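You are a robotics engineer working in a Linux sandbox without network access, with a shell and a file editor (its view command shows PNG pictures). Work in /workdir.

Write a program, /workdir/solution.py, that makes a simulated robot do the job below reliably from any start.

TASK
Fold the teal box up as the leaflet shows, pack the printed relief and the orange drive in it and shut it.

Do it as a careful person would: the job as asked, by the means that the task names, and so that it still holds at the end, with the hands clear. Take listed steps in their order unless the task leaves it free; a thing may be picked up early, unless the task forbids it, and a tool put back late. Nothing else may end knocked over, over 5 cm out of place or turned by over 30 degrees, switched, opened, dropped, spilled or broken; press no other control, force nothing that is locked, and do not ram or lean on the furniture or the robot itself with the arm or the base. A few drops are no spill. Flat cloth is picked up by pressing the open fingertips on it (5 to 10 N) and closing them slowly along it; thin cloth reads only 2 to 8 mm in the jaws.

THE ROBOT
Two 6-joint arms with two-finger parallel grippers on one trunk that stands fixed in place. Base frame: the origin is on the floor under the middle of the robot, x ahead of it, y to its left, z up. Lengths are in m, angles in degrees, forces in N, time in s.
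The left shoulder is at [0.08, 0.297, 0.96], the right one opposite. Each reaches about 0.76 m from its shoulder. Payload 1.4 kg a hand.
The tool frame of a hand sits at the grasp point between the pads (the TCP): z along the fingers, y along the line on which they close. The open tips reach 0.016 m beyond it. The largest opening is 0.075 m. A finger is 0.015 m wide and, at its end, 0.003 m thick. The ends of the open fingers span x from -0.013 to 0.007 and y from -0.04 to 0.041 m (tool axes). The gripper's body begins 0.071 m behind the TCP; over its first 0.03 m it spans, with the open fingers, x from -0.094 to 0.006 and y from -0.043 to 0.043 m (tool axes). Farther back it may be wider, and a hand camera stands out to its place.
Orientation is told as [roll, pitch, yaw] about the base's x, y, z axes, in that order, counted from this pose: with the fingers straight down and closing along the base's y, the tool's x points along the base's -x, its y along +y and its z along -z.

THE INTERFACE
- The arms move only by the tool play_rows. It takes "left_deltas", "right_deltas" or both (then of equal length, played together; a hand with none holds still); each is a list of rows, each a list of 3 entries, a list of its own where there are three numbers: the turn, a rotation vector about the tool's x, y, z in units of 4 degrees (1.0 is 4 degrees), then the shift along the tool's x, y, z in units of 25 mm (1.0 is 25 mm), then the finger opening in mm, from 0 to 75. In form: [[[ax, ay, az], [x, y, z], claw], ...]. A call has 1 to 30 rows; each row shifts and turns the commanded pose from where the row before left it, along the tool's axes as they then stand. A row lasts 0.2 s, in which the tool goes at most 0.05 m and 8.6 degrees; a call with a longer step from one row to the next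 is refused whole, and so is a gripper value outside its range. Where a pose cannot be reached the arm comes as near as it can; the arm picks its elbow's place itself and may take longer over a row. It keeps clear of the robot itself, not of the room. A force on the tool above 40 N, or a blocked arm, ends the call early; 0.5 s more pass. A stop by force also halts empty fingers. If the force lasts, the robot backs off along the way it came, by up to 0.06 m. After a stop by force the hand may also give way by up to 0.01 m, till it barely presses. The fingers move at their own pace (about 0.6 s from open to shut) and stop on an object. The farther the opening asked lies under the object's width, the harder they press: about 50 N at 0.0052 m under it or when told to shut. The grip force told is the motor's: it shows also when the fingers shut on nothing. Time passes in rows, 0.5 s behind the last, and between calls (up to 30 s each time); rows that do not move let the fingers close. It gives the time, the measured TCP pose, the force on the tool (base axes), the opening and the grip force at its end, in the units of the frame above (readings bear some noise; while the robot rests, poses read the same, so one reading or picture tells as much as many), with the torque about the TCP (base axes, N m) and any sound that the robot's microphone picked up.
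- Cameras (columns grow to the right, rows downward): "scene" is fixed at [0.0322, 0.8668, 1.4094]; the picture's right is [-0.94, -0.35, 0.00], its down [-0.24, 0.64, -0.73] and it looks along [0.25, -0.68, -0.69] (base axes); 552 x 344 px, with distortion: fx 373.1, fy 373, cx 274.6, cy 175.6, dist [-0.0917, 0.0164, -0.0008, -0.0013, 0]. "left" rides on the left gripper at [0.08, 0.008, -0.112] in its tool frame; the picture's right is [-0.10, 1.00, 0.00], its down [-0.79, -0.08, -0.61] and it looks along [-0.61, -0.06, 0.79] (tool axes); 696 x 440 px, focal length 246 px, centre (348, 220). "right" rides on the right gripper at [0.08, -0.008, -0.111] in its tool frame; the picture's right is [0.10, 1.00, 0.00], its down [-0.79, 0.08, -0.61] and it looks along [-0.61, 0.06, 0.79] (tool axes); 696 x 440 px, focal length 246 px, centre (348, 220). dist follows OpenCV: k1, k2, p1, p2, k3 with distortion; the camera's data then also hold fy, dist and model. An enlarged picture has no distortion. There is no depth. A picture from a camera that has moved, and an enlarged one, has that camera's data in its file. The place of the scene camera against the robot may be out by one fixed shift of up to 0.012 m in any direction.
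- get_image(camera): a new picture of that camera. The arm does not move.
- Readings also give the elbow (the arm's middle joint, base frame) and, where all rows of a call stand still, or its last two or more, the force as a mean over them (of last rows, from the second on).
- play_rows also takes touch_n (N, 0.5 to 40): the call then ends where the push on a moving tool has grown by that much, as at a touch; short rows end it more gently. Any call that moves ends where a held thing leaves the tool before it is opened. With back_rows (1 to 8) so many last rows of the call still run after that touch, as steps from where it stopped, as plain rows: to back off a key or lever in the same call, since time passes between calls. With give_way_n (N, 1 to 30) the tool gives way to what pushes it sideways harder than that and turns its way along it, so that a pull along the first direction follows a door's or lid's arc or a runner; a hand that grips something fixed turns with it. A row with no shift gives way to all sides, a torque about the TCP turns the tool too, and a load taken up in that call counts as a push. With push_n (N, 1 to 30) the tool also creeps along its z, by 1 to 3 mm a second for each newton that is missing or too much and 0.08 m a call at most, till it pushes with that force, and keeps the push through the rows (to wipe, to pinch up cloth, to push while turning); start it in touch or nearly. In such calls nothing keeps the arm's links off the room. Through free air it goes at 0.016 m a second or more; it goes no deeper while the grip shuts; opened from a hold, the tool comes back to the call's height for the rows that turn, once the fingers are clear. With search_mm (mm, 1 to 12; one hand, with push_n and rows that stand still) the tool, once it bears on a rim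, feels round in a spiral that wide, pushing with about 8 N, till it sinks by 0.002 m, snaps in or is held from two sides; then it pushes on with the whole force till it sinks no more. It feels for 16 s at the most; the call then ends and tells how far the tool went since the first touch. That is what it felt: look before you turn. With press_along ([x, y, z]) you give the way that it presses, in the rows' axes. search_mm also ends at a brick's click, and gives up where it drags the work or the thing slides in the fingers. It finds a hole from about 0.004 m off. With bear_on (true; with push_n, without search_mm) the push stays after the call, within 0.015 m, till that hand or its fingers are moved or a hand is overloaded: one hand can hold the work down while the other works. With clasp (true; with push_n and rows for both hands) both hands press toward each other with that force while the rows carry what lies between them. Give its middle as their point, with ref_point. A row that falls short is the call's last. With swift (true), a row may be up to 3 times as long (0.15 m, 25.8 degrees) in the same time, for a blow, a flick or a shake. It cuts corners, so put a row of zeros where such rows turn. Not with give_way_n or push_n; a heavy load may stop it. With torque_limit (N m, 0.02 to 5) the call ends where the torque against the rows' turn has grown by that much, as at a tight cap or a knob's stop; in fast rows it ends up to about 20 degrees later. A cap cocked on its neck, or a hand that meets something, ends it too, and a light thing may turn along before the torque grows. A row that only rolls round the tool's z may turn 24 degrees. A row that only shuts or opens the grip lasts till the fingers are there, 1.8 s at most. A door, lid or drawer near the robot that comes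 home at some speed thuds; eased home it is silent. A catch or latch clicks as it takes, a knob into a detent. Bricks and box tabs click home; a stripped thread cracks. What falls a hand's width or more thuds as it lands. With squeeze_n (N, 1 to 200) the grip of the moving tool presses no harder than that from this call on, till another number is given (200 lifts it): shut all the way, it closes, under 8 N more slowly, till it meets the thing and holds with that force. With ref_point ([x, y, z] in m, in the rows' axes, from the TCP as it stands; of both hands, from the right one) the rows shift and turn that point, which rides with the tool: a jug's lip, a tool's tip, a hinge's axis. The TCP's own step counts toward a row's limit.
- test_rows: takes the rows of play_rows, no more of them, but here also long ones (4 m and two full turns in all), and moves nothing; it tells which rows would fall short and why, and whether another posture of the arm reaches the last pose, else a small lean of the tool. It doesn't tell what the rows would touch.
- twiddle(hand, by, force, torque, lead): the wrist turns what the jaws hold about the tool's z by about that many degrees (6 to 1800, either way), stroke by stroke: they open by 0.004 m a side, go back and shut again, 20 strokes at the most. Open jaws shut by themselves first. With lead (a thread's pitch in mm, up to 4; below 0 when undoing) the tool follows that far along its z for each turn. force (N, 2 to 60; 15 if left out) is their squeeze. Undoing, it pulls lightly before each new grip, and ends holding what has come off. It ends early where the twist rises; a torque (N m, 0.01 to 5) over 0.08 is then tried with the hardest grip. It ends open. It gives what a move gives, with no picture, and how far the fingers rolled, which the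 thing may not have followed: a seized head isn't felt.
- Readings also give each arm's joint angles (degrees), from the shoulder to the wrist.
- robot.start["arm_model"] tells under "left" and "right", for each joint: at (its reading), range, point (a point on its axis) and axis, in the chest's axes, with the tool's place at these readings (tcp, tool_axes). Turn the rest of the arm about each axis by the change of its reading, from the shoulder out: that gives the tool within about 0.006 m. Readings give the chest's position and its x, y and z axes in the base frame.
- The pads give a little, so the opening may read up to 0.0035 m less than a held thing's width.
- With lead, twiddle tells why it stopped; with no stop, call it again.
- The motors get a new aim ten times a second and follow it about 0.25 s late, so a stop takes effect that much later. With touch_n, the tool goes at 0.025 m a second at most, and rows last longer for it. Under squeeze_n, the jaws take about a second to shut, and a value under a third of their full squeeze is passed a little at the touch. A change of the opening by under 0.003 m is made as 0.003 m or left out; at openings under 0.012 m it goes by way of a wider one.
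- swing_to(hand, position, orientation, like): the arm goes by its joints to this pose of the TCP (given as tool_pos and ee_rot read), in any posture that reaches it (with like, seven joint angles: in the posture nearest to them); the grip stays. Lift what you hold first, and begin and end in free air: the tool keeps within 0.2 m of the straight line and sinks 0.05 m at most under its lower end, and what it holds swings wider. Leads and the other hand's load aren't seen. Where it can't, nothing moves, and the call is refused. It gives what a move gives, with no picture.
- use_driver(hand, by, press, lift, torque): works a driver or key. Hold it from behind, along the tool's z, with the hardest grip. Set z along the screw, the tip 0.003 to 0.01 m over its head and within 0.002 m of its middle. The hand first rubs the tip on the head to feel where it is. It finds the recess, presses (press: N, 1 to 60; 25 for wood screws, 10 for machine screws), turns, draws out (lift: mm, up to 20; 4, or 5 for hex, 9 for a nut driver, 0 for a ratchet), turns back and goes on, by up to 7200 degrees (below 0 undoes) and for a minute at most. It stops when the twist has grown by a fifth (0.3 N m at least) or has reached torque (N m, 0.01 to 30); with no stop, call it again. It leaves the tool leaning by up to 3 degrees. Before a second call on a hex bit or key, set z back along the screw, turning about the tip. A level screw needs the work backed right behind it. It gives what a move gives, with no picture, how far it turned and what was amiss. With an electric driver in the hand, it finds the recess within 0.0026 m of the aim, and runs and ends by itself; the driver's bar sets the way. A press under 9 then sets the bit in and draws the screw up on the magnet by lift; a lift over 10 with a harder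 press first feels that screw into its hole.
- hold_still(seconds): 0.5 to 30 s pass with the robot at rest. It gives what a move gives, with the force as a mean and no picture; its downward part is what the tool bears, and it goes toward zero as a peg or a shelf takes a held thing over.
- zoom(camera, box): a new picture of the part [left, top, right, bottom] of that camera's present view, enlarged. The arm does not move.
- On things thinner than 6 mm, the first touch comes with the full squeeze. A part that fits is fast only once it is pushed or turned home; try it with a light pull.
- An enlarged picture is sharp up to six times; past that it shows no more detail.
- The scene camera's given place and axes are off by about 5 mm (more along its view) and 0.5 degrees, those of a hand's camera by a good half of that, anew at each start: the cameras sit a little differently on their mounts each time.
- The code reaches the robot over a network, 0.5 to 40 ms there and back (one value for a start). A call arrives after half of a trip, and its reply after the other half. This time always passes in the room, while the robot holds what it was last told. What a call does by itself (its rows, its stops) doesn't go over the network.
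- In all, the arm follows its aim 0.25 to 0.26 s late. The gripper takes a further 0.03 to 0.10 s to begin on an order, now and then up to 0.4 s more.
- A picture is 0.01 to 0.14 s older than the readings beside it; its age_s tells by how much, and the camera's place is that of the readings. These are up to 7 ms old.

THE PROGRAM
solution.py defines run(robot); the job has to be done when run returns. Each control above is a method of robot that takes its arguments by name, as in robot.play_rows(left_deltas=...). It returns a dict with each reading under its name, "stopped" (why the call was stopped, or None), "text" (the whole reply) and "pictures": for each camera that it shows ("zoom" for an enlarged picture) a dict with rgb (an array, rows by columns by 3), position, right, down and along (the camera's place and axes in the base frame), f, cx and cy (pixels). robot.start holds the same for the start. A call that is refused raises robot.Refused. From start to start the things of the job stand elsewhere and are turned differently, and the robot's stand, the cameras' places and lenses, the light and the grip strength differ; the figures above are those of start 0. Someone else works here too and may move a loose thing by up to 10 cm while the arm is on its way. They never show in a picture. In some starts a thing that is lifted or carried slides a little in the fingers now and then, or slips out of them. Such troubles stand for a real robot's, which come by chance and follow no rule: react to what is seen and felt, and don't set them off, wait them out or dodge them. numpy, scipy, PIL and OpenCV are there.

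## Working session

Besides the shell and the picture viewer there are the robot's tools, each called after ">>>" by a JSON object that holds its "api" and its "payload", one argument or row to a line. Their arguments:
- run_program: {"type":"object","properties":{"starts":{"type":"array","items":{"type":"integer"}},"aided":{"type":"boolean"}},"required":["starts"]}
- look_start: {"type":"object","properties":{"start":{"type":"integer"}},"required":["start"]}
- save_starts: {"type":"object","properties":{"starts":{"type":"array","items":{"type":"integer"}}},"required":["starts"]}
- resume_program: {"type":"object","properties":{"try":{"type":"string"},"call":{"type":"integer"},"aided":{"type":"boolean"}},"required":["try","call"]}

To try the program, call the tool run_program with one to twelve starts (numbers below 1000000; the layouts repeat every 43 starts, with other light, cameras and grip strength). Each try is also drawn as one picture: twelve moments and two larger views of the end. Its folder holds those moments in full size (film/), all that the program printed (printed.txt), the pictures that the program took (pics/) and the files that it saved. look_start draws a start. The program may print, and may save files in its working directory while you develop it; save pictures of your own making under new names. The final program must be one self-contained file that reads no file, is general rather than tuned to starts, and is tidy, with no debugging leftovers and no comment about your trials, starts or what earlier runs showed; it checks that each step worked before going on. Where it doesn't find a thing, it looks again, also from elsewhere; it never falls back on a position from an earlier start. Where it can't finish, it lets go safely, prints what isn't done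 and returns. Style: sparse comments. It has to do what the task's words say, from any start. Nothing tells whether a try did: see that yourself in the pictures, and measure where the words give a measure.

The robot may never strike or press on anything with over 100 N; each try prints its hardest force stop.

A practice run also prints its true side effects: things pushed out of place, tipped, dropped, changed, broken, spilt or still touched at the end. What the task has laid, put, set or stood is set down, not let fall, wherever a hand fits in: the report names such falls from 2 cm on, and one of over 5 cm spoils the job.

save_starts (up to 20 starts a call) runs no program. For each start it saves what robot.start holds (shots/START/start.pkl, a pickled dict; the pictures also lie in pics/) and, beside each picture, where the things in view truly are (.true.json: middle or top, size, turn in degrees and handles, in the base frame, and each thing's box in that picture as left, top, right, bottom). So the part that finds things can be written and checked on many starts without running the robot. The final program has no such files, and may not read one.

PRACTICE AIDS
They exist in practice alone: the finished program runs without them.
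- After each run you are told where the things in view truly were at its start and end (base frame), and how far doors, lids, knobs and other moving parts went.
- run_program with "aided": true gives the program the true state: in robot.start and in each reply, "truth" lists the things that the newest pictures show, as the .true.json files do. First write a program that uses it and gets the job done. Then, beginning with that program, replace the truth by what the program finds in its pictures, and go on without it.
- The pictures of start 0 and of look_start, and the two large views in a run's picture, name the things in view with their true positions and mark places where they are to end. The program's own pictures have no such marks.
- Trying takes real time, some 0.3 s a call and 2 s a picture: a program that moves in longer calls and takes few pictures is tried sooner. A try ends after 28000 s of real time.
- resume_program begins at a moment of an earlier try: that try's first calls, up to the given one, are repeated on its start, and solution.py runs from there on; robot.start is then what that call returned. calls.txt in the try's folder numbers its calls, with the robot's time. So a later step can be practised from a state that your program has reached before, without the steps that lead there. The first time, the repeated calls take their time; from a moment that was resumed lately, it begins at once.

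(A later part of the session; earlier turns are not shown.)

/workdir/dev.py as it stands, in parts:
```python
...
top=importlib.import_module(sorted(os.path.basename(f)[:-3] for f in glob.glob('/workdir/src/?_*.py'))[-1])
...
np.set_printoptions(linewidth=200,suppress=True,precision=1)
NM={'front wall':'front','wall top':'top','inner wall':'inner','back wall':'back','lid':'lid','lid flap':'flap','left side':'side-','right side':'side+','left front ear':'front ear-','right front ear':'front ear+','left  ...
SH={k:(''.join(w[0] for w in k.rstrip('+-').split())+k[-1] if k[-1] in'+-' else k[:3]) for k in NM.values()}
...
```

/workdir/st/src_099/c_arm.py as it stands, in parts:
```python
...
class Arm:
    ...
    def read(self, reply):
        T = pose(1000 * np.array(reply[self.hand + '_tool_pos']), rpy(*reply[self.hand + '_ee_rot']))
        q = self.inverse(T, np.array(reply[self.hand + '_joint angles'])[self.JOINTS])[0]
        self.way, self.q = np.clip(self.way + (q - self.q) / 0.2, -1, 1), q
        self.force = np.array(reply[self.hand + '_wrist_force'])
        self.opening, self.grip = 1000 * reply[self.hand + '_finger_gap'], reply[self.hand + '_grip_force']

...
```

```bash
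cd /workdir
python3 - <<'E'
p='dev.py';s=open(p).read()
s=s.replace("NM={'front wall'","""import builtins
_print=builtins.print
def print(*a,**k):
    if '/runs/' in os.getcwd():
        with open('log.txt','a') as f: _print(*a,**k,file=f)
    else: _print(*a,**k)
def both(*a,**k):
    if '/runs/' in os.getcwd(): print(*a,**k)
    _print(*[str(x)[:90] for x in a],**k)
top.print=both
NM={'front wall'""",1)
open(p,'w').write(s)
E
grep -v " sq in\|spy\|sight" runs/104_start7/printed.txt | cut -c1-150 | sed -n 1,75p
```

```text
22 >> survey t=33
ground 290.0 -400.0 [740, 695, 695, 740]
27 >> fold_sides t=41
27 >> drag [435. 122.  -8.] t=41
31 >> take relief [ 402.7 -135.9 -169. ] t=45
41 >> take relief [ 395.7  -58.8 -164. ] t=57
53 >> put [ 390.  -199.3  -90. ] t=73
64 >> take drive [ 586.7  -65.9 -146. ] t=86
76 >> put [ 490. -198.  -90.] t=101
94 look l 264 0.96 [ 387.9  326.5 -150.5] [-18.1  -0.5   0.5] 
94 >> drag [435. 122.  -8.] t=130
106 look l 195 0.89 [ 326.1  314.8 -119.8] [-16.9  -0.2   0.2] 
106 >> drag [435. 122.  -8.] t=151
116 look l 236 0.94 [334.6 234.  -83.7] [-16.4  -0.    0.3] 
116 >> drag [435. 122.  -8.] t=169
128 look l 242 0.90 [345.1 170.9 -51.8] [-17.9   0.9   0.2] 
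128 >> drag [435. 122.  -8.] t=186
138 look l 208 0.82 [419.7 124.  -12.8] [-18.3   0.    0.2] 
138 >> drag [435. 122.  -8.] t=200
148 look l 247 0.81 [430.6 123.5  -8.8] [-18.4   0.5   0.2] 
149 >> raise_flap side+ t=214
152 look l 225 0.91 [432.7 122.5  -8.9] [-16.3  -0.5   0.1] s+=0/0
159 roll in [-18.    0.2] out [21.  16.1] F [ 3.  -1.7 10.1] gap 42.1 0 
162 look l 233 0.83 [417.1 127.9  -9.2] [-27.9   4.9  -0.2] s+=11/0
166 roll in [-29.9   3.7] out [18.  28.3] F [ 1.4 -0.3 14.9] gap 53.8 0 
170 look l 211 0.87 [415.7 129.4  -9.1] [-28.3   5.4  -0.1] s+=0/0
176 roll in [-10.9   9.2] out [26.8 26.6] F [ 3.  -0.5 13.1] gap 41.5 0 
179 look l 176 0.77 [412.1 131.5  -9.2] [-26.9   6.5   0.8] s+=17/0
184 roll in [-30.7   3.4] out [17.1 28.6] F [-0.3  0.1 15.5] gap 54.1 0 
188 look l 180 0.85 [421.2 125.7  -9.5] [-17.8   0.7   0.5] s+=0/0
194 roll in [-19.1   2.4] out [19.8 17.9] F [ 2.3 -1.  11.7] gap 41.9 0 
197 look l 209 0.87 [419.  127.4  -9.6] [-16.    1.4   0.4] s+=0/0
204 roll in [-17.2   2.5] out [20. 18.] F [ 3.8 -1.6  9.2] gap 40.3 0 
207 look l 202 0.86 [414.6 127.5 -10. ] [-17.4   0.5  -0. ] s+=0/0
214 roll in [-20.1   1.6] out [18.2 16.4] F [ 4.3 -0.8  9.8] gap 41.0 0 
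217 look l 174 0.79 [411.5 130.  -10.3] [-15.5   1.    0.7] s+=18/0
221 roll in [-30.5   4.4] out [19.3 30.9] F [ 0.7 -0.7 14.1] gap 56.4 0 
225 look l 160 0.76 [410.9 128.8 -10.5] [-16.1  -0.2   0.5] s+=22/0
230 roll in [-31.1   3.7] out [16.8 29.2] F [ 1.8 -1.1 13.9] gap 54.2 0 s+=2
234 look l 183 0.87 [409.9 130.  -10.4] [-17.1   1.    0.6] s+=1/2
240 roll in [-20.4   0.8] out [19.6 17. ] F [ 3.7 -2.4  9.5] gap 43.2 0 
243 look l 164 0.77 [403.4 131.1 -10.9] [-15.6   0.1   0.1] s+=19/2
249 roll in [-30.7   3.7] out [15.9 28.6] F [ 0.2 -1.  14.7] gap 52.8 0 s+=2
253 look l 159 0.76 [403.1 131.2 -10.8] [-16.9   0.2   0.2] s+=23/2
258 roll in [-31.4   3.6] out [13.6 27.1] F [ 0.1 -0.6 16.2] gap 50.8 0 s+=2
262 look l 153 0.75 [403.3 131.2 -10.9] [-16.7   0.2   0.1] s+=23/2
267 roll in [-31.1   3.8] out [13.7 27.8] F [ 1.1 -0.6 13.8] gap 50.8 0 s+=2
271 look l 145 0.73 [404.6 130.6 -10.7] [-16.4  -0.4   0.3] s+=22/2
275 roll in [-31.7   3.6] out [14.4 28.3] F [ 0.4 -0.4 15.5] gap 52.3 0 s+=2
279 look l 161 0.77 [405.3 130.4 -10.7] [-16.7   0.4   0.3] s+=23/2
284 roll in [-31.8   3.9] out [12.  27.3] F [ 2.3 -0.8 13.1] gap 49.6 0 s+=2
288 look l 156 0.75 [404.5 130.2 -10.8] [-17.5   0.2   0.2] s+=22/2
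293 roll in [-31.8   3.5] out [16.5 29.2] F [ 0.9 -0.9 14.9] gap 54.7 0 s+=2
297 look l 151 0.76 [406.7 130.1 -10.6] [-16.3   0.1   0.4] s+=21/2
302 roll in [-30.9   3.8] out [16.4 28.9] F [ 1.8 -1.  13.2] gap 53.6 0 
306 look l 165 0.83 [406.6 129.5 -10.6] [-16.4  -0.5   0.4] s+=5/5
314 roll in [-20.    1.6] out [20.4 17.3] F [ 2.  -1.7  9.5] gap 43.4 0 
317 look l 172 0.85 [400.1 131.6 -10.7] [-15.9  -0.4   0.3] s+=2/6
324 roll in [-24.7  -1.8] out [14.9 12.5] F [ 3.4 -2.8  8.3] gap 42.1 0 s+=6
327 look l 193 0.93 [382.9 137.  -11. ] [-16.1  -0.   -0. ] s+=0/6
334 roll in [-25.7  -0.4] out [13.2 13.6] F [ 3.9 -1.9  8. ] gap 41.4 0 s+=6
337 look l 194 0.93 [363.5 141.9 -11.4] [-16.5  -1.1   0.6] s+=0/6
344 roll in [-25.9  -0.3] out [14.8 14.5] F [ 3.7 -1.8 10.3] gap 43.3 0 s+=6
347 look l 170 0.81 [340.  147.6 -11.7] [-16.   -1.4   0.3] s+=1/6
354 roll in [-24.8  -0. ] out [13.3 13.8] F [ 2.2 -2.6  9.9] gap 40.6 0 
357 look l 175 0.81 [317.2 154.6 -12.2] [-16.8  -1.4  -0.2] s+=1/6
363 STOP stopped in row 4 (left hand): the force on the tool passed its limit at 40 N (the readings are from after the stop); the commanded pose is no
Trouble: a move was cut short: stopped in row 4 (left hand): the force on the tool passed its limit at 40 N (the readings are from after the stop); th
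363 >> recover t=520
369 >> fold_sides t=533
369 >> drag [435. 122.  -8.] t=533
378 STOP stopped in row 12 (left hand): the arm was blocked (hand on something outside); the commanded pose is now the measured one
Trouble: a move was cut short: stopped in row 12 (left hand): the arm was blocked (hand on something outside); the commanded pose is now the measured 
378 >> recover t=546
385 >> fold_sides t=555
```

```bash
cd /workdir; grep -v " sq in\|spy\|sight" runs/104_start20/printed.txt | cut -c1-150 | awk '/raise_flap top/{f=1} f' | grep -v "roll in" | sed -n 1,62p; grep "ground\|>> drag" runs/104_start{20,24}/printed.txt
```

```text
273 >> raise_flap top t=465
276 look l 194 0.72 [443.6 121.8  -8.4] [-0.4 -6.2 -0.4] top=2/0 s-=82/88
287 look l 199 0.71 [448.2 120.1  -9.5] [  1.2 -10.9  -0.5] top=4/4
296 look l 212 0.81 [449.4 126.2 -10.3] [-0.6 -9.8 -0.3] top=4/4
305 look l 219 0.84 [450.7 129.6 -10.3] [-0.3 -9.4 -0.3] top=5/5
315 look l 208 0.80 [453.5 135.6 -10.7] [-0.5 -8.4 -0.7] top=8/6
325 look l 219 0.81 [452.6 135.9 -10.9] [-1.4 -8.1 -0.9] top=15/13
334 look l 249 0.82 [452.5 134.9 -11. ] [-1.5 -9.1 -1. ] top=20/17
344 look l 216 0.80 [452.6 134.8 -11. ] [-1.4 -9.2 -1. ] top=27/23 inn=0/5
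352 look l 216 0.81 [454.  135.5 -10.9] [ 0.  -8.5 -0.9] top=35/30 inn=0/6
360 look l 230 0.81 [453.5 134.1 -11.1] [-1.5 -8.9 -0.1] top=47/40 inn=0/7
367 over in [-29.3   3.7] out [-14.6  11.2] F [-0.1 -0.6 20.9] gap 16.4 4 fe-=86 top=134 inn=10 fe+=86
371 look l 200 0.73 [453.2 134.1 -11.1] [-1.8 -7.9 -0.1] top=84/76 inn=0/7
371 >> raise_front t=613
383 look l 270 0.74 [453.8 134.8 -10.9] [-1.2 -7.2  0.1] fro=25/22 top=79/76 inn=0/7
392 look l 277 0.82 [454.7 135.4 -10.9] [-0.3 -7.6  0.1] fro=41/37 top=78/76 inn=0/7
397 look r 133 0.96 [456.  132.3 -10.7] [ 2.  -4.7 -0.7] inn=0/7
397 >> roll_over t=653
404 up in [-38.  102.9] out [ 2.  39.5] F [ 0.7  1.7 -0.8] gap 75.0 0 fe-=83 fro=37 bac=12 fe+=81
405 157.60609987012268 in [-31.   71.1] out [ 1.8 36.5] F [-0.2 -1.1 -0.3] gap 47.7 3 fro=32 top=78
409 170 in [-30.9  30.8] out [7.8 6.7] F [-0.7 -3.6  0.4] gap 45.6 12 fro=54
413 185 in [-30.6  23.7] out [10.9  4.6] F [-0.9 -2.1  5.5] gap 45.6 12 top=84
417 200 in [-30.3  20.9] out [11.8  4.2] F [-2.  -2.5  8.7] gap 45.3 34 fro=56 inn=10
421 215 in [-30.5  18.3] out [12.5  4.2] F [-0.5 -3.3  9.1] gap 45.3 34 
425 228 in [-30.4  20. ] out [12.   4.1] F [-2.4 -4.  10.7] gap 45.3 34 
429 low in [-29.    4.8] out [15.8  8.9] F [-2.5 -5.3  8.9] gap 45.0 31 fe-=98 fro=77 inn=14 s+=86 fe+=100
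430 clamp in [-27.9   5.1] out [16.7  7.9] F [ 0.5 -1.1  5.5] gap 44.6 56 fe-=89 fro=73 inn=19 fe+=91
431 lift in [-28.8  10.2] out [15.7  6.4] F [-1.4 -3.4  5.8] gap 44.6 57 fe-=86 fro=66 top=80 fe+=86
432 again in [-31.6   5.6] out [11.9 10.1] F [-1.9 -2.4  5.9] gap 43.7 57 fe-=89 fro=82 top=67 inn=14 fe+=88
433 lift in [-36.9  15.4] out [ 6.5 10.2] F [-1.6 -2.8  6.8] gap 43.7 57 fro=78 top=58
434 again in [-1.9 17.1] out [ 0.3 17.4] F [ 1.9 -4.4  8.5] gap 2.2 58 s-=77 fe-=128 fro=96 top=7 inn=-3 s+=80 fe+=143
436 look r 102 0.79 [454.2 130.5 -10.3] [ 0.2 -6.5 -0.3] fro=49/50 top=70/38 inn=45/3 s-=86/77 fe-=90/83 fe+=90/82
436 >> roll_over t=696
442 up in [-45.6  87.6] out [ 1.9 36.1] F [-0.6 -2.6 -0.9] gap 70.1 1 fe-=90 fro=86 bac=3 top=38 inn=3 fe+=89
446 175 in [-36.4  67.8] out [ 0.6 42.3] F [-0.2 -1.7  0.2] gap 45.0 12 fe-=95 fro=90 top=35 fe+=93
450 185 in [-37.6  67.3] out [ 0.4 43.3] F [-2.4 -3.8 13.5] gap 45.0 12 top=38
454 200 in [-34.2  65.7] out [ 4.2 43.1] F [-4.9 -3.4 15.7] gap 44.6 28 fe-=88 fro=84 top=44 fe+=88
457 215 in [-37.5  65. ] out [ 1.3 43.6] F [-0.9 -1.  14.4] gap 44.3 34 fe-=93 fro=87 top=42 fe+=92
458 228 in [-35.3  66.3] out [ 2.4 43.2] F [-3.  -2.  15.2] gap 44.3 34 fe-=91 fe+=90
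462 low in [-38.   43.2] out [ 6.2 42.3] F [-2.4 -2.4 16.2] gap 44.3 33 s-=82 fro=81 top=68 inn=13 s+=83 fe+=88
463 clamp in [-25.5  37.1] out [18.5 37.5] F [-1.5 -2.  13. ] gap 44.0 56 s-=85 fe-=86 fro=63 top=87 s+=85 fe+=86
464 lift in [-17.3  35.7] out [26.5 31.8] F [-4.6 -5.2 13.7] gap 44.0 56 fe-=84 fro=48 top=96 fe+=84
465 again in [-1.2 11.8] out [ 1.  11.9] F [ 0.7 -3.9  6.7] gap 2.2 58 s-=82 fe-=122 fro=94 top=8 inn=-4 s+=82 fe+=126
467 look r 112 0.84 [456.2 133.1  -9.6] [ 1.2 -3.9  0.4] fro=50/52 top=73/38 inn=48/-1 s-=87/81 fe-=90/83 fe+=90/82
467 >> roll_over t=731
470 up in [-45.4  77.7] out [ 4.5 28.1] F [-0.3 -6.1  1.5] gap 70.4 2 fe-=95 fro=91 top=38 inn=-1 fe+=95
471 175 in [-38.5  64. ] out [ 3.1 39.3] F [-1.5 -7.4  8.2] gap 48.4 24 fe-=100 fe+=100
473 185 in [-37.5  67.5] out [ 1.7 43.2] F [-3.7 -4.5 15.4] gap 46.2 22 top=34 fe+=102
477 200 in [-35.7  68. ] out [ 1.  46.5] F [-1.6 -2.3 15.1] gap 42.5 20 fe-=98 fe+=98
480 215 in [-35.9  66.8] out [ 1.2 46.7] F [-2.4 -2.4 15.3] gap 42.2 34 fe-=95 top=36 fe+=95
481 228 in [-34.4  68.8] out [ 1.5 46.7] F [-4.6 -3.4 17.1] gap 42.2 33 top=34 inn=-3
485 low in [-33.9  44.9] out [ 8.2 45.5] F [-2.5 -3.7 17.2] gap 42.2 33 fe-=88 fro=81 top=68 inn=7 fe+=88
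486 clamp in [-34.8  45.2] out [ 7.  45.4] F [-1.5 -0.5 14.3] gap 41.8 56 fe-=90 fro=84 inn=3 fe+=90
487 lift in [-40.3  52.9] out [ 0.9 45.9] F [-4.  -3.7 16.9] gap 41.8 56 fe-=102 fro=92 top=55 inn=-3 fe+=102
488 again in [ 0.1 43.6] out [ 2.3 43.8] F [-4.  -4.  14.3] gap 2.2 58 top=8
490 look r 118 0.81 [459.7 134.3  -9.2] [ 4.7 -2.7 -0.2] fro=48/52 top=70/44 inn=45/1 fe-=90/83 fe+=90/82
490 >> roll_over t=759
497 up in [-44.9  68.4] out [ 6.7 21.1] F [-2.  -9.5  3.1] gap 70.1 2 fe-=97 top=42 inn=1 fe+=96
501 175 in [-30.5  39.6] out [13.6 19.6] F [ -2.  -10.6   1.7] gap 48.4 33 s-=83 fe-=86 fro=66 top=86 inn=9 fe+=87
505 185 in [-28.9  38.8] out [14.6 18.6] F [-2.1 -6.3 12.2] gap 48.0 29 s-=85 fro=60 top=91 s+=85 fe+=85
509 200 in [-30.  37.] out [14.3 19.5] F [-3.9 -6.7 13.3] gap 47.7 34 fe-=89 fro=63 fe+=89
513 215 in [-31.8  35.2] out [13.4 20. ] F [-1.7 -7.1 14.3] gap 47.7 35 fe-=92 fro=66 fe+=92
runs/104_start20/printed.txt:ground 305.0 -505.0 [0, 710, 685, 650]
runs/104_start20/printed.txt:27 >> drag [445. 140.  -8.] t=38
runs/104_start20/printed.txt:39 >> drag [445. 140.  -8.] t=57
runs/104_start20/printed.txt:157 >> drag [445. 122.  -8.] t=251
runs/104_start24/printed.txt:ground 300.0 -485.0 [755, 740, 740, 0]
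runs/104_start24/printed.txt:27 >> drag [445. 140.  -8.] t=37
runs/104_start24/printed.txt:62 >> drag [445. 140.  -8.] t=86
runs/104_start24/printed.txt:233 >> drag [445. 122.  -8.] t=357
```

```bash
cd /workdir; wc -l src/*.py dev.py; cat src/a_geom.py src/b_vision.py
```

```text
   99 src/a_geom.py
  275 src/b_vision.py
  107 src/b_world.py
  255 src/c_arm.py
  128 src/d_eyes.py
  222 src/e_things.py
  106 src/f_stage.py
  178 src/g_fold.py
  129 src/h_front.py
  131 src/i_lid.py
  125 src/j_job.py
  104 dev.py
 1859 total
"""Folds the teal mailer, packs the relief and the drive, and shuts it. Lengths are in mm."""
import itertools
import re

import cv2
import numpy as np
from numpy.linalg import inv, norm
from scipy.ndimage import map_coordinates
from scipy.optimize import least_squares
from scipy.spatial.transform import Rotation

TABLE = 740.0
X, Y, Z = np.eye(3)


class Trouble(Exception):
    pass


def sin(a):
    return np.sin(np.radians(a))


def cos(a):
    return np.cos(np.radians(a))


def atan2(y, x):
    return np.degrees(np.arctan2(y, x))


def ray(a):
    return np.array([cos(a), sin(a)])


def wrap(a, period=360):
    return (a + period / 2) % period - period / 2


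def unit(v):
    return np.asarray(v, float) / norm(v)


def rot(axis, a):
    x, y, z = axis
    K = np.array([[0, -z, y], [z, 0, -x], [-y, x, 0]])
    return np.eye(3) + sin(a) * K + (1 - cos(a)) * K @ K


def rotvec(R):
    return Rotation.from_matrix(R).as_rotvec(degrees=True)


def pose(p=(0, 0, 0), R=np.eye(3)):
    T = np.eye(4)
    T[:3, :3], T[:3, 3] = R, p
    return T


def shift(x):
    return pose(x[:3], Rotation.from_rotvec(x[3:], degrees=True).as_matrix())


def unshift(T):
    return np.r_[T[:3, 3], rotvec(T[:3, :3])]


def apply(T, P):
    return np.asarray(P, float) @ T[:3, :3].T + T[:3, 3]


def mix(A, B, t):
    turn = shift(np.r_[0, 0, 0, t * rotvec(A[:3, :3].T @ B[:3, :3])])[:3, :3]
    return pose(A[:3, 3] + t * (B[:3, 3] - A[:3, 3]), A[:3, :3] @ turn)


def planar(x, y, yaw):
    return pose([x, y, TABLE], rot(Z, yaw))


def flat(T):
    return np.array([T[0, 3], T[1, 3], atan2(T[1, 0], T[0, 0])])


def raised(T, h):
    return pose(T[:3, 3] + h * Z, T[:3, :3])


def rpy(r, p, y):
    return rot(Z, y) @ rot(Y, p) @ rot(X, r) @ np.diag([-1.0, 1, -1])


def frame(z, x):
    y = unit(np.cross(z, x))
    return np.c_[np.cross(y, unit(z)), y, unit(z)]


def sample(image, px, fill=0.0):
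    return map_coordinates(image, [px[..., 1], px[..., 0]], order=1, cval=fill)
from a_geom import *


class Picture:
    """An undistorted picture with its colour classes. Pixels count from the first pixel's middle."""

    def __init__(self, data):
        self.f = np.array([data['f'], data.get('fy', data['f'])])
        self.c = np.array([data['cx'], data['cy']]) - 0.5
        rgb = np.ascontiguousarray(data['rgb'])
        if data.get('dist') is not None:
            K = np.array([[self.f[0], 0, self.c[0]], [0, self.f[1], self.c[1]], [0, 0, 1]])
            rgb = cv2.undistort(rgb, K, np.array(data['dist'], float))
        axes = np.array([data['right'], data['down'], data['along']]).T
        self.T = pose(1000 * np.array(data['position']), Rotation.from_matrix(axes).as_matrix())
        self.rgb, self.shown = rgb, np.ones(rgb.shape[:2], 'f4')
        r, g, b = cv2.split(cv2.GaussianBlur(rgb.astype('f4'), (0, 0), 0.5))
        self.level = 0.5 * (g + b) - 0.72 * r
        self.teal = np.clip((np.minimum(g, 1.25 * b) - r) / (g + r + 20) / 0.16 - 0.45, 0, 1)
        grey = (self.teal < 0.5) & (r - b < 0.12 * (r + b) + 6) & (r < 105)
        robot = cv2.morphologyEx(grey.astype('u1'), cv2.MORPH_OPEN, np.ones((5, 5), 'u1'))
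        self.clear = 1 - cv2.dilate(robot, np.ones((3, 3), 'u1')).astype('f4')
        self.sort()

    def sort(self):
        """Tells wood and orange from the rest, by their tint against the table's."""
        r, g, b = cv2.split(cv2.GaussianBlur(self.rgb.astype('f4'), (0, 0), 0.8) + 6)
        red, yellow = np.log(r / g), np.log(g / b)
        likely = (red > 0.02) & (red < 0.42) & (yellow > 0.27) & (yellow < 0.75) & (g > 45)
        if likely.any():
            red, yellow, g = red - np.median(red[likely]), yellow - np.median(yellow[likely]), g / np.median(g[likely])
        self.orange = (red > 0.25) & (yellow > 0.08) & (g > 0.15)
        self.wood = (red > -0.22) & (red + yellow > -0.27) & (yellow > -0.22) & (g > 0.27) & ~self.orange

    def outline(self, T, P):
        return cv2.convexHull(np.clip(self.project(T, P), -3000, 3000).astype('f4'))[:, 0]

    def hide(self, T, P, rim=5):
        cv2.fillConvexPoly(self.shown, self.outline(T, P).astype('i4'), 0)
        cv2.polylines(self.shown, [self.outline(T, P).astype('i4')], True, 0, 2 * rim)

    def project(self, T, P):
        Q = (P - T[:3, 3]) @ T[:3, :3]
        return Q[..., :2] / np.maximum(Q[..., 2:], 1) * self.f + self.c

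    def rays(self, T, px):
        d = (np.asarray(px, float) - self.c) / self.f
        return np.concatenate([d, np.ones_like(d[..., :1])], -1) @ T[:3, :3].T

    def lift(self, T, px, z):
        d = self.rays(T, px)
        return T[:3, 3] + d * (z - T[2, 3]) / np.minimum(d[..., 2:], -1e-3)

    def inside(self, px, margin=3):
        return ((px > margin) & (px < np.array(self.teal.shape[::-1]) - 1 - margin)).all(-1)


def both(half):
    return half + [(-u, v) for u, v in half[::-1]]


def blank():
    """Panels in the box's frame (u to the right, v to the lid): parent, hinge, its way out, outlines."""
    panels = {
        'base': (None, (0, 0), (0, 1), [both([(81.5, -86.6), (81.5, 86.7)])]),
        'front': ('base', (0, -86.6), (0, -1), [both([(82.2, -129.5), (82.2, -86.6)])]),
        'top': ('front', (0, -129.5), (0, -1), [both([(78.4, -136.3), (78.4, -129.5)])]),
        'inner': ('top', (0, -136.3), (0, -1), [both([(75.4, -176.6), (78.2, -136.3)])] + [
            [(s * u, v) for u, v in ((27.5, -176.6), (29, -179.5), (60, -179.5), (61.5, -176.6))] for s in (1, -1)]),
        'back': ('base', (0, 86.7), (0, 1), [both([(81, 86.7), (81, 129.7)])]),
        'lid': ('back', (0, 129.7), (0, 1), [both([(77.1, 129.7), (77.1, 292.5)])]),
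        'flap': ('lid', (0, 292.5), (0, 1), [both([(71, 292.5), (60, 324.5)])])}
    for s, k in ((1, '+'), (-1, '-')):
        for name, parent, (u, v), (du, dv), outline in (
                ('side', 'base', (81.5, 0), (1, 0), [(81.5, -83.2), (123.3, -83.2), (123.3, 83.2), (81.5, 83.2)]),
                ('front ear', 'side' + k, (0, -83.2), (0, -1),
                 [(84, -83.2), (121.6, -83.2), (121.6, -121), (112, -138.4), (84, -138.4)]),
                ('back ear', 'side' + k, (0, 83.2), (0, 1),
                 [(84, 83.2), (121.6, 83.2), (121.6, 113), (112, 132.4), (84, 132.4)]),
                ('wing', 'lid', (77.1, 0), (1, 0),
                 [(77.1, 135), (86, 138), (97, 148), (105, 160), (110.6, 172), (110.6, 270), (77.1, 283)])):
            panels[name + k] = (parent, (s * u, v), (s * du, dv), [[(s * a, b) for a, b in outline]])
    return panels


class Card:
    """The mailer as convex plates on hinges."""
    PANELS = blank()
    NAMES = list(PANELS)

    def __init__(self):
        plates = [(i, np.array(o, float)) for i, p in enumerate(self.PANELS.values()) for o in p[3]]
        self.owner = np.array([i for i, _ in plates])
        self.planes = np.tile([0, 0, 1, -1e3], (len(plates), 9, 1))
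        self.cut = np.zeros((len(plates), 9), bool)
        edges = []
        for j, (i, o) in enumerate(plates):
            self.planes[j, :2] = [0, 0, 1, -3], [0, 0, -1, 0]
            for k, (a, b) in enumerate(zip(o, np.roll(o, -1, 0)), 2):
                t = unit(b - a)
                n = np.array([t[1], -t[0]])
                n *= np.sign(n @ (a - o.mean(0)))
                self.planes[j, k] = [*n, 0, -n @ a]
                beyond = tuple((a + b) / 2 + 0.3 * n)
                self.cut[j, k] = all(cv2.pointPolygonTest(p.astype('f4'), beyond, False) < 0 for _, p in plates)
                edges += [(*(a + t * d), z, *t, 0, i, self.cut[j, k])
                          for d in np.arange(3, norm(b - a) - 2, 4) for z in (0, 3)]
        edges = np.array(edges)
        self.points, self.along = edges[:, :3], edges[:, 3:6]
        self.panel, self.sharp = edges[:, 6].astype(int), edges[:, 7] > 0

    def outlines(self):
        return [np.c_[outline, np.zeros(len(outline))] for panel in self.PANELS.values() for outline in panel[3]]

    def frames(self, angles):
        out = {None: np.eye(4)}
        for name, (parent, at, way, _) in self.PANELS.items():
            R, p = rot((way[1], -way[0], 0), angles.get(name, 0)), np.array([*at, 1.5])
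            out[name] = out[parent] @ pose(p - R @ p, R)
        return np.array([out[name] for name in self.NAMES])

    def branch(self, names):
        """Tells which panels move with these hinges."""
        moved = set(names)
        for name, panel in self.PANELS.items():
            if panel[0] in moved:
                moved.add(name)
        return np.array([name in moved for name in self.NAMES])

    def place(self, F, index):
        G = F[self.panel[index]]
        return np.einsum('nij,nj->ni', G[:, :3, :3], self.points[index]) + G[:, :3, 3]

    def cast(self, F, eye, rays, panels=None):
        """Depth of the first hit along each ray, and whether a teal face shows there."""
        depth, teal = np.full(len(rays), np.inf, 'f4'), np.zeros(len(rays), bool)
        rays = rays.T.astype('f4')
        for planes, cut, i in zip(self.planes, self.cut, self.owner):
            if panels is None or panels[i]:
                planes = planes @ inv(F[i])
                slope = planes[:, :3].astype('f4') @ rays + np.float32(1e-9)
                t = -(planes @ np.r_[eye, 1]).astype('f4')[:, None] / slope
                enter = np.where(slope < 0, t, -1)
                near = enter.max(0)
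                hit = (near > 0) & (near < np.where(slope > 0, t, np.inf).min(0)) & (near < depth)
                depth[hit], teal[hit] = near[hit], ~cut[enter[:, hit].argmax(0)]
        return depth, teal

    def contour(self, pic, T, F):
        """The edge points where teal should end in the picture, and the normals out of the teal."""
        P = self.place(F, slice(None))
        px = pic.project(T, P)
        index = np.where(pic.inside(px) & ((P - T[:3, 3]) @ T[:3, 2] > 30))[0]
        px = px[index]
        along = np.einsum('nij,nj->ni', F[self.panel[index], :3, :3], self.along[index])
        t = pic.project(T, P[index] + along) - px
        n = t[:, ::-1] * [1, -1] / (norm(t, axis=1)[:, None] + 1e-9)
        probes = px + np.array([-2, -0.12, 0.12, 2])[:, None, None] * n
        teal = self.cast(F, T[:3, 3], pic.rays(T, probes).reshape(-1, 3))[1].reshape(4, -1)
        keep = (teal[0] == teal[1]) & (teal[1] != teal[2]) & (teal[2] == teal[3])
        return index[keep], px[keep], (n * np.where(teal[1], 1, -1)[:, None])[keep]

    def slide(self, pic, T, angles, unsure, span):
        """Coarse search for the box's place on the table."""
        F = self.frames(angles)
        index, _, n = self.contour(pic, T, F)
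        use = np.where(~self.branch(unsure)[self.panel[index]])[0]
        use = use[::len(use) // 220 + 1]
        P, n = self.place(F, index[use]), n[use]
        coarse = max(span / 40, 1)
        teal, n = cv2.GaussianBlur(pic.teal, (0, 0), 1.3 * coarse ** 1.5), 2.2 * coarse ** 1.5 * n
        steps = np.arange(-span, span + 0.1, 2.5 * coarse)
        grid = np.stack(np.meshgrid(steps, steps, [0.0]), -1).reshape(-1, 1, 3)
        best = (-np.inf, T)
        for yaw in steps[len(steps) // 2 % 2::2] / 4:
            px = pic.project(T, P @ rot(Z, yaw).T + grid)
            step = sample(teal, px - n) - sample(teal, px + n)
            score = (step * sample(pic.clear, px + n)).sum(1) - 0.02 * (norm(grid[:, 0], axis=1) + 3 * abs(yaw))
            if score.max() > best[0]:
                best = (score.max(), inv(pose(grid[score.argmax(), 0], rot(Z, yaw))) @ T)
        return best[1]

    def scan(self, pic, T, angles, options):
        """Picks the set of hinge angles that paints the picture best."""
        moving = self.branch(options[0])
        frames = [self.frames({**angles, **option}) for option in options]
        region = np.zeros(pic.teal.shape, 'u1')
        for F in frames:
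            px = pic.project(T, self.place(F, moving[self.panel]))
            cv2.fillConvexPoly(region, cv2.convexHull(np.clip(px, -2000, 2000).astype('i4')), 1)
        rows, cols = np.nonzero(region * (pic.clear > 0))
        pick = np.random.default_rng(0).permutation(len(rows))[:7000]
        rows, cols = rows[pick], cols[pick]
        rays, seen = pic.rays(T, np.c_[cols, rows]), pic.teal[rows, cols]
        depth, teal = self.cast(frames[0], T[:3, 3], rays, ~moving)
        costs = []
        for F in frames:
            d, t = self.cast(F, T[:3, 3], rays, moving)
            costs.append(np.abs(np.where(d < depth, t, teal) - seen).sum())
        return options[int(np.argmin(costs))]

    def search(self, pic, T, yaws):
        """The likeliest places of the flat blank in a picture, best first."""
        cell, corner = 5.0, np.array([-100, -600])
        rows, cols = np.mgrid[:300, :230]
        px = pic.project(T, np.dstack([corner[0] + cell * cols, corner[1] + cell * rows, 0 * rows + TABLE]))
        seen = sample((2 * pic.teal - 1) * pic.clear, px).astype('f4')
        found = []
        for yaw in yaws:
            shape = np.zeros((151, 151), 'u1')
            for outline in self.outlines():
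                cv2.fillConvexPoly(shape, np.int32(16 * (outline @ rot(Z, yaw)[:2].T / cell + 75)), 1, shift=4)
            pattern = 2 * shape.astype('f4') - cv2.dilate(shape, np.ones((11, 11), 'u1'))
            _, score, _, at = cv2.minMaxLoc(cv2.filter2D(seen, -1, pattern, borderType=cv2.BORDER_CONSTANT))
            found.append((score / shape.sum(), *(corner + cell * np.array(at)), yaw))
        found.sort(reverse=True)
        rivals = [f for f in found if abs(wrap(f[3] - found[0][3])) > 150]
        return [planar(*f[1:]) for f in found[:1] + rivals[:1] if f[0] > 0.1]

    def edges(self, pic, px, n, reach):
        s = np.arange(-reach - 2, reach + 2.1, 0.5)
        line = px[:, None] + s[:, None] * n[:, None]
        level, teal, clear = sample(pic.level, line), sample(pic.teal, line), sample(pic.clear, line)
        slope = level[:, 2:-4] + level[:, 1:-5] - level[:, 4:-2] - level[:, 5:-1]
        middle, low = slope[:, 1:-1], np.minimum(teal[:, 6:-2], teal[:, 8:])
        peak = (middle >= slope[:, :-2]) & (middle >= slope[:, 2:]) & (middle > 10)
        peak &= (teal[:, :-8] > 0.7) & (low < 0.45) & (clear[:, 8:] > 0.9) & (clear[:, 4:-4] > 0.9)
        i = np.where(peak, np.abs(s[4:-4]), 99).argmin(1)
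        k = np.arange(len(px))
        a, b, c = slope[k, i], slope[k, i + 1], slope[k, i + 2]
        offset = s[4:-4][i] + 0.25 * (a - c) / np.minimum(a - 2 * b + c, -1e-3)
        return px + offset[:, None] * n, peak.any(1), clear[:, len(s) // 2 - 4:len(s) // 2 + 5].min(1) > 0.9

    def refine(self, pic, T, angles, loose, reaches, spread=(20, 20, 3, 1, 1, 5)):
        """Fits the camera's place T in the box's frame and the loose hinges to the teal edges."""
        names, angles = list(loose), dict(angles)
        prior = 1 / np.r_[spread, [loose[k] for k in names]] ** 2
        total = np.zeros(len(prior))
        for reach in reaches:
            F = self.frames(angles)
            index, px, n = self.contour(pic, T, F)
            found, ok, clear = self.edges(pic, px, n, reach)
            index, px, n, found = index[ok], px[ok], n[ok], found[ok]
            P = self.place(F, index)
            moved = [pic.project(shift(0.01 * e) @ T, P) for e in np.eye(6)]
            moved += [pic.project(T, self.place(self.frames({**angles, k: angles.get(k, 0) + 0.01}), index)) for k in names]
            J = np.array([((m - px) * n).sum(1) / 0.01 for m in moved]).T
            r0, x = ((px - found) * n).sum(1), np.zeros(len(prior))
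            for _ in range(4):
                r = r0 + J @ x
                w = np.where(self.sharp[index], 1, 0.2) / (1 + (r / (0.25 * reach)) ** 2)
                H = J.T @ (J * w[:, None])
                x = -np.linalg.solve(H + np.diag(prior), J.T @ (w * r0) + prior * total)
            total += x
            T = shift(x[:6]) @ T
            angles.update({k: angles.get(k, 0) + d for k, d in zip(names, x[6:])})
        good = np.abs(r0 + J @ x) < 1
        sd = np.sqrt(np.diag(inv(H + np.diag(prior))))
        return dict(T=T, angles=angles, count=good.sum(), share=good.sum() / max(clear.sum(), 1), H=H[:6, :6],
                    sd=dict(zip(names, sd[6:])), spread=sd[:6])

    def track(self, pic, T, angles, scans=(), span=15, slack=2.5):
        """scans: lists of options for the hinges that may have moved far."""
        unsure = [k for options in scans for k in options[0]]
        for wide in (span, 20) if span > 40 else (span,):
            T = self.slide(pic, T, angles, unsure, wide)
        loose = {k: slack for k in angles}
        if scans:
            T = self.refine(pic, T, angles, {**loose, **{k: 20 for k in unsure}}, (4, 3))['T']
            for options in scans:
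                angles = {**angles, **self.scan(pic, T, angles, options)}
        return self.refine(pic, T, angles, {**loose, **{k: 5 for k in unsure}}, (6, 4, 3, 2, 2))


CARD = Card()
```

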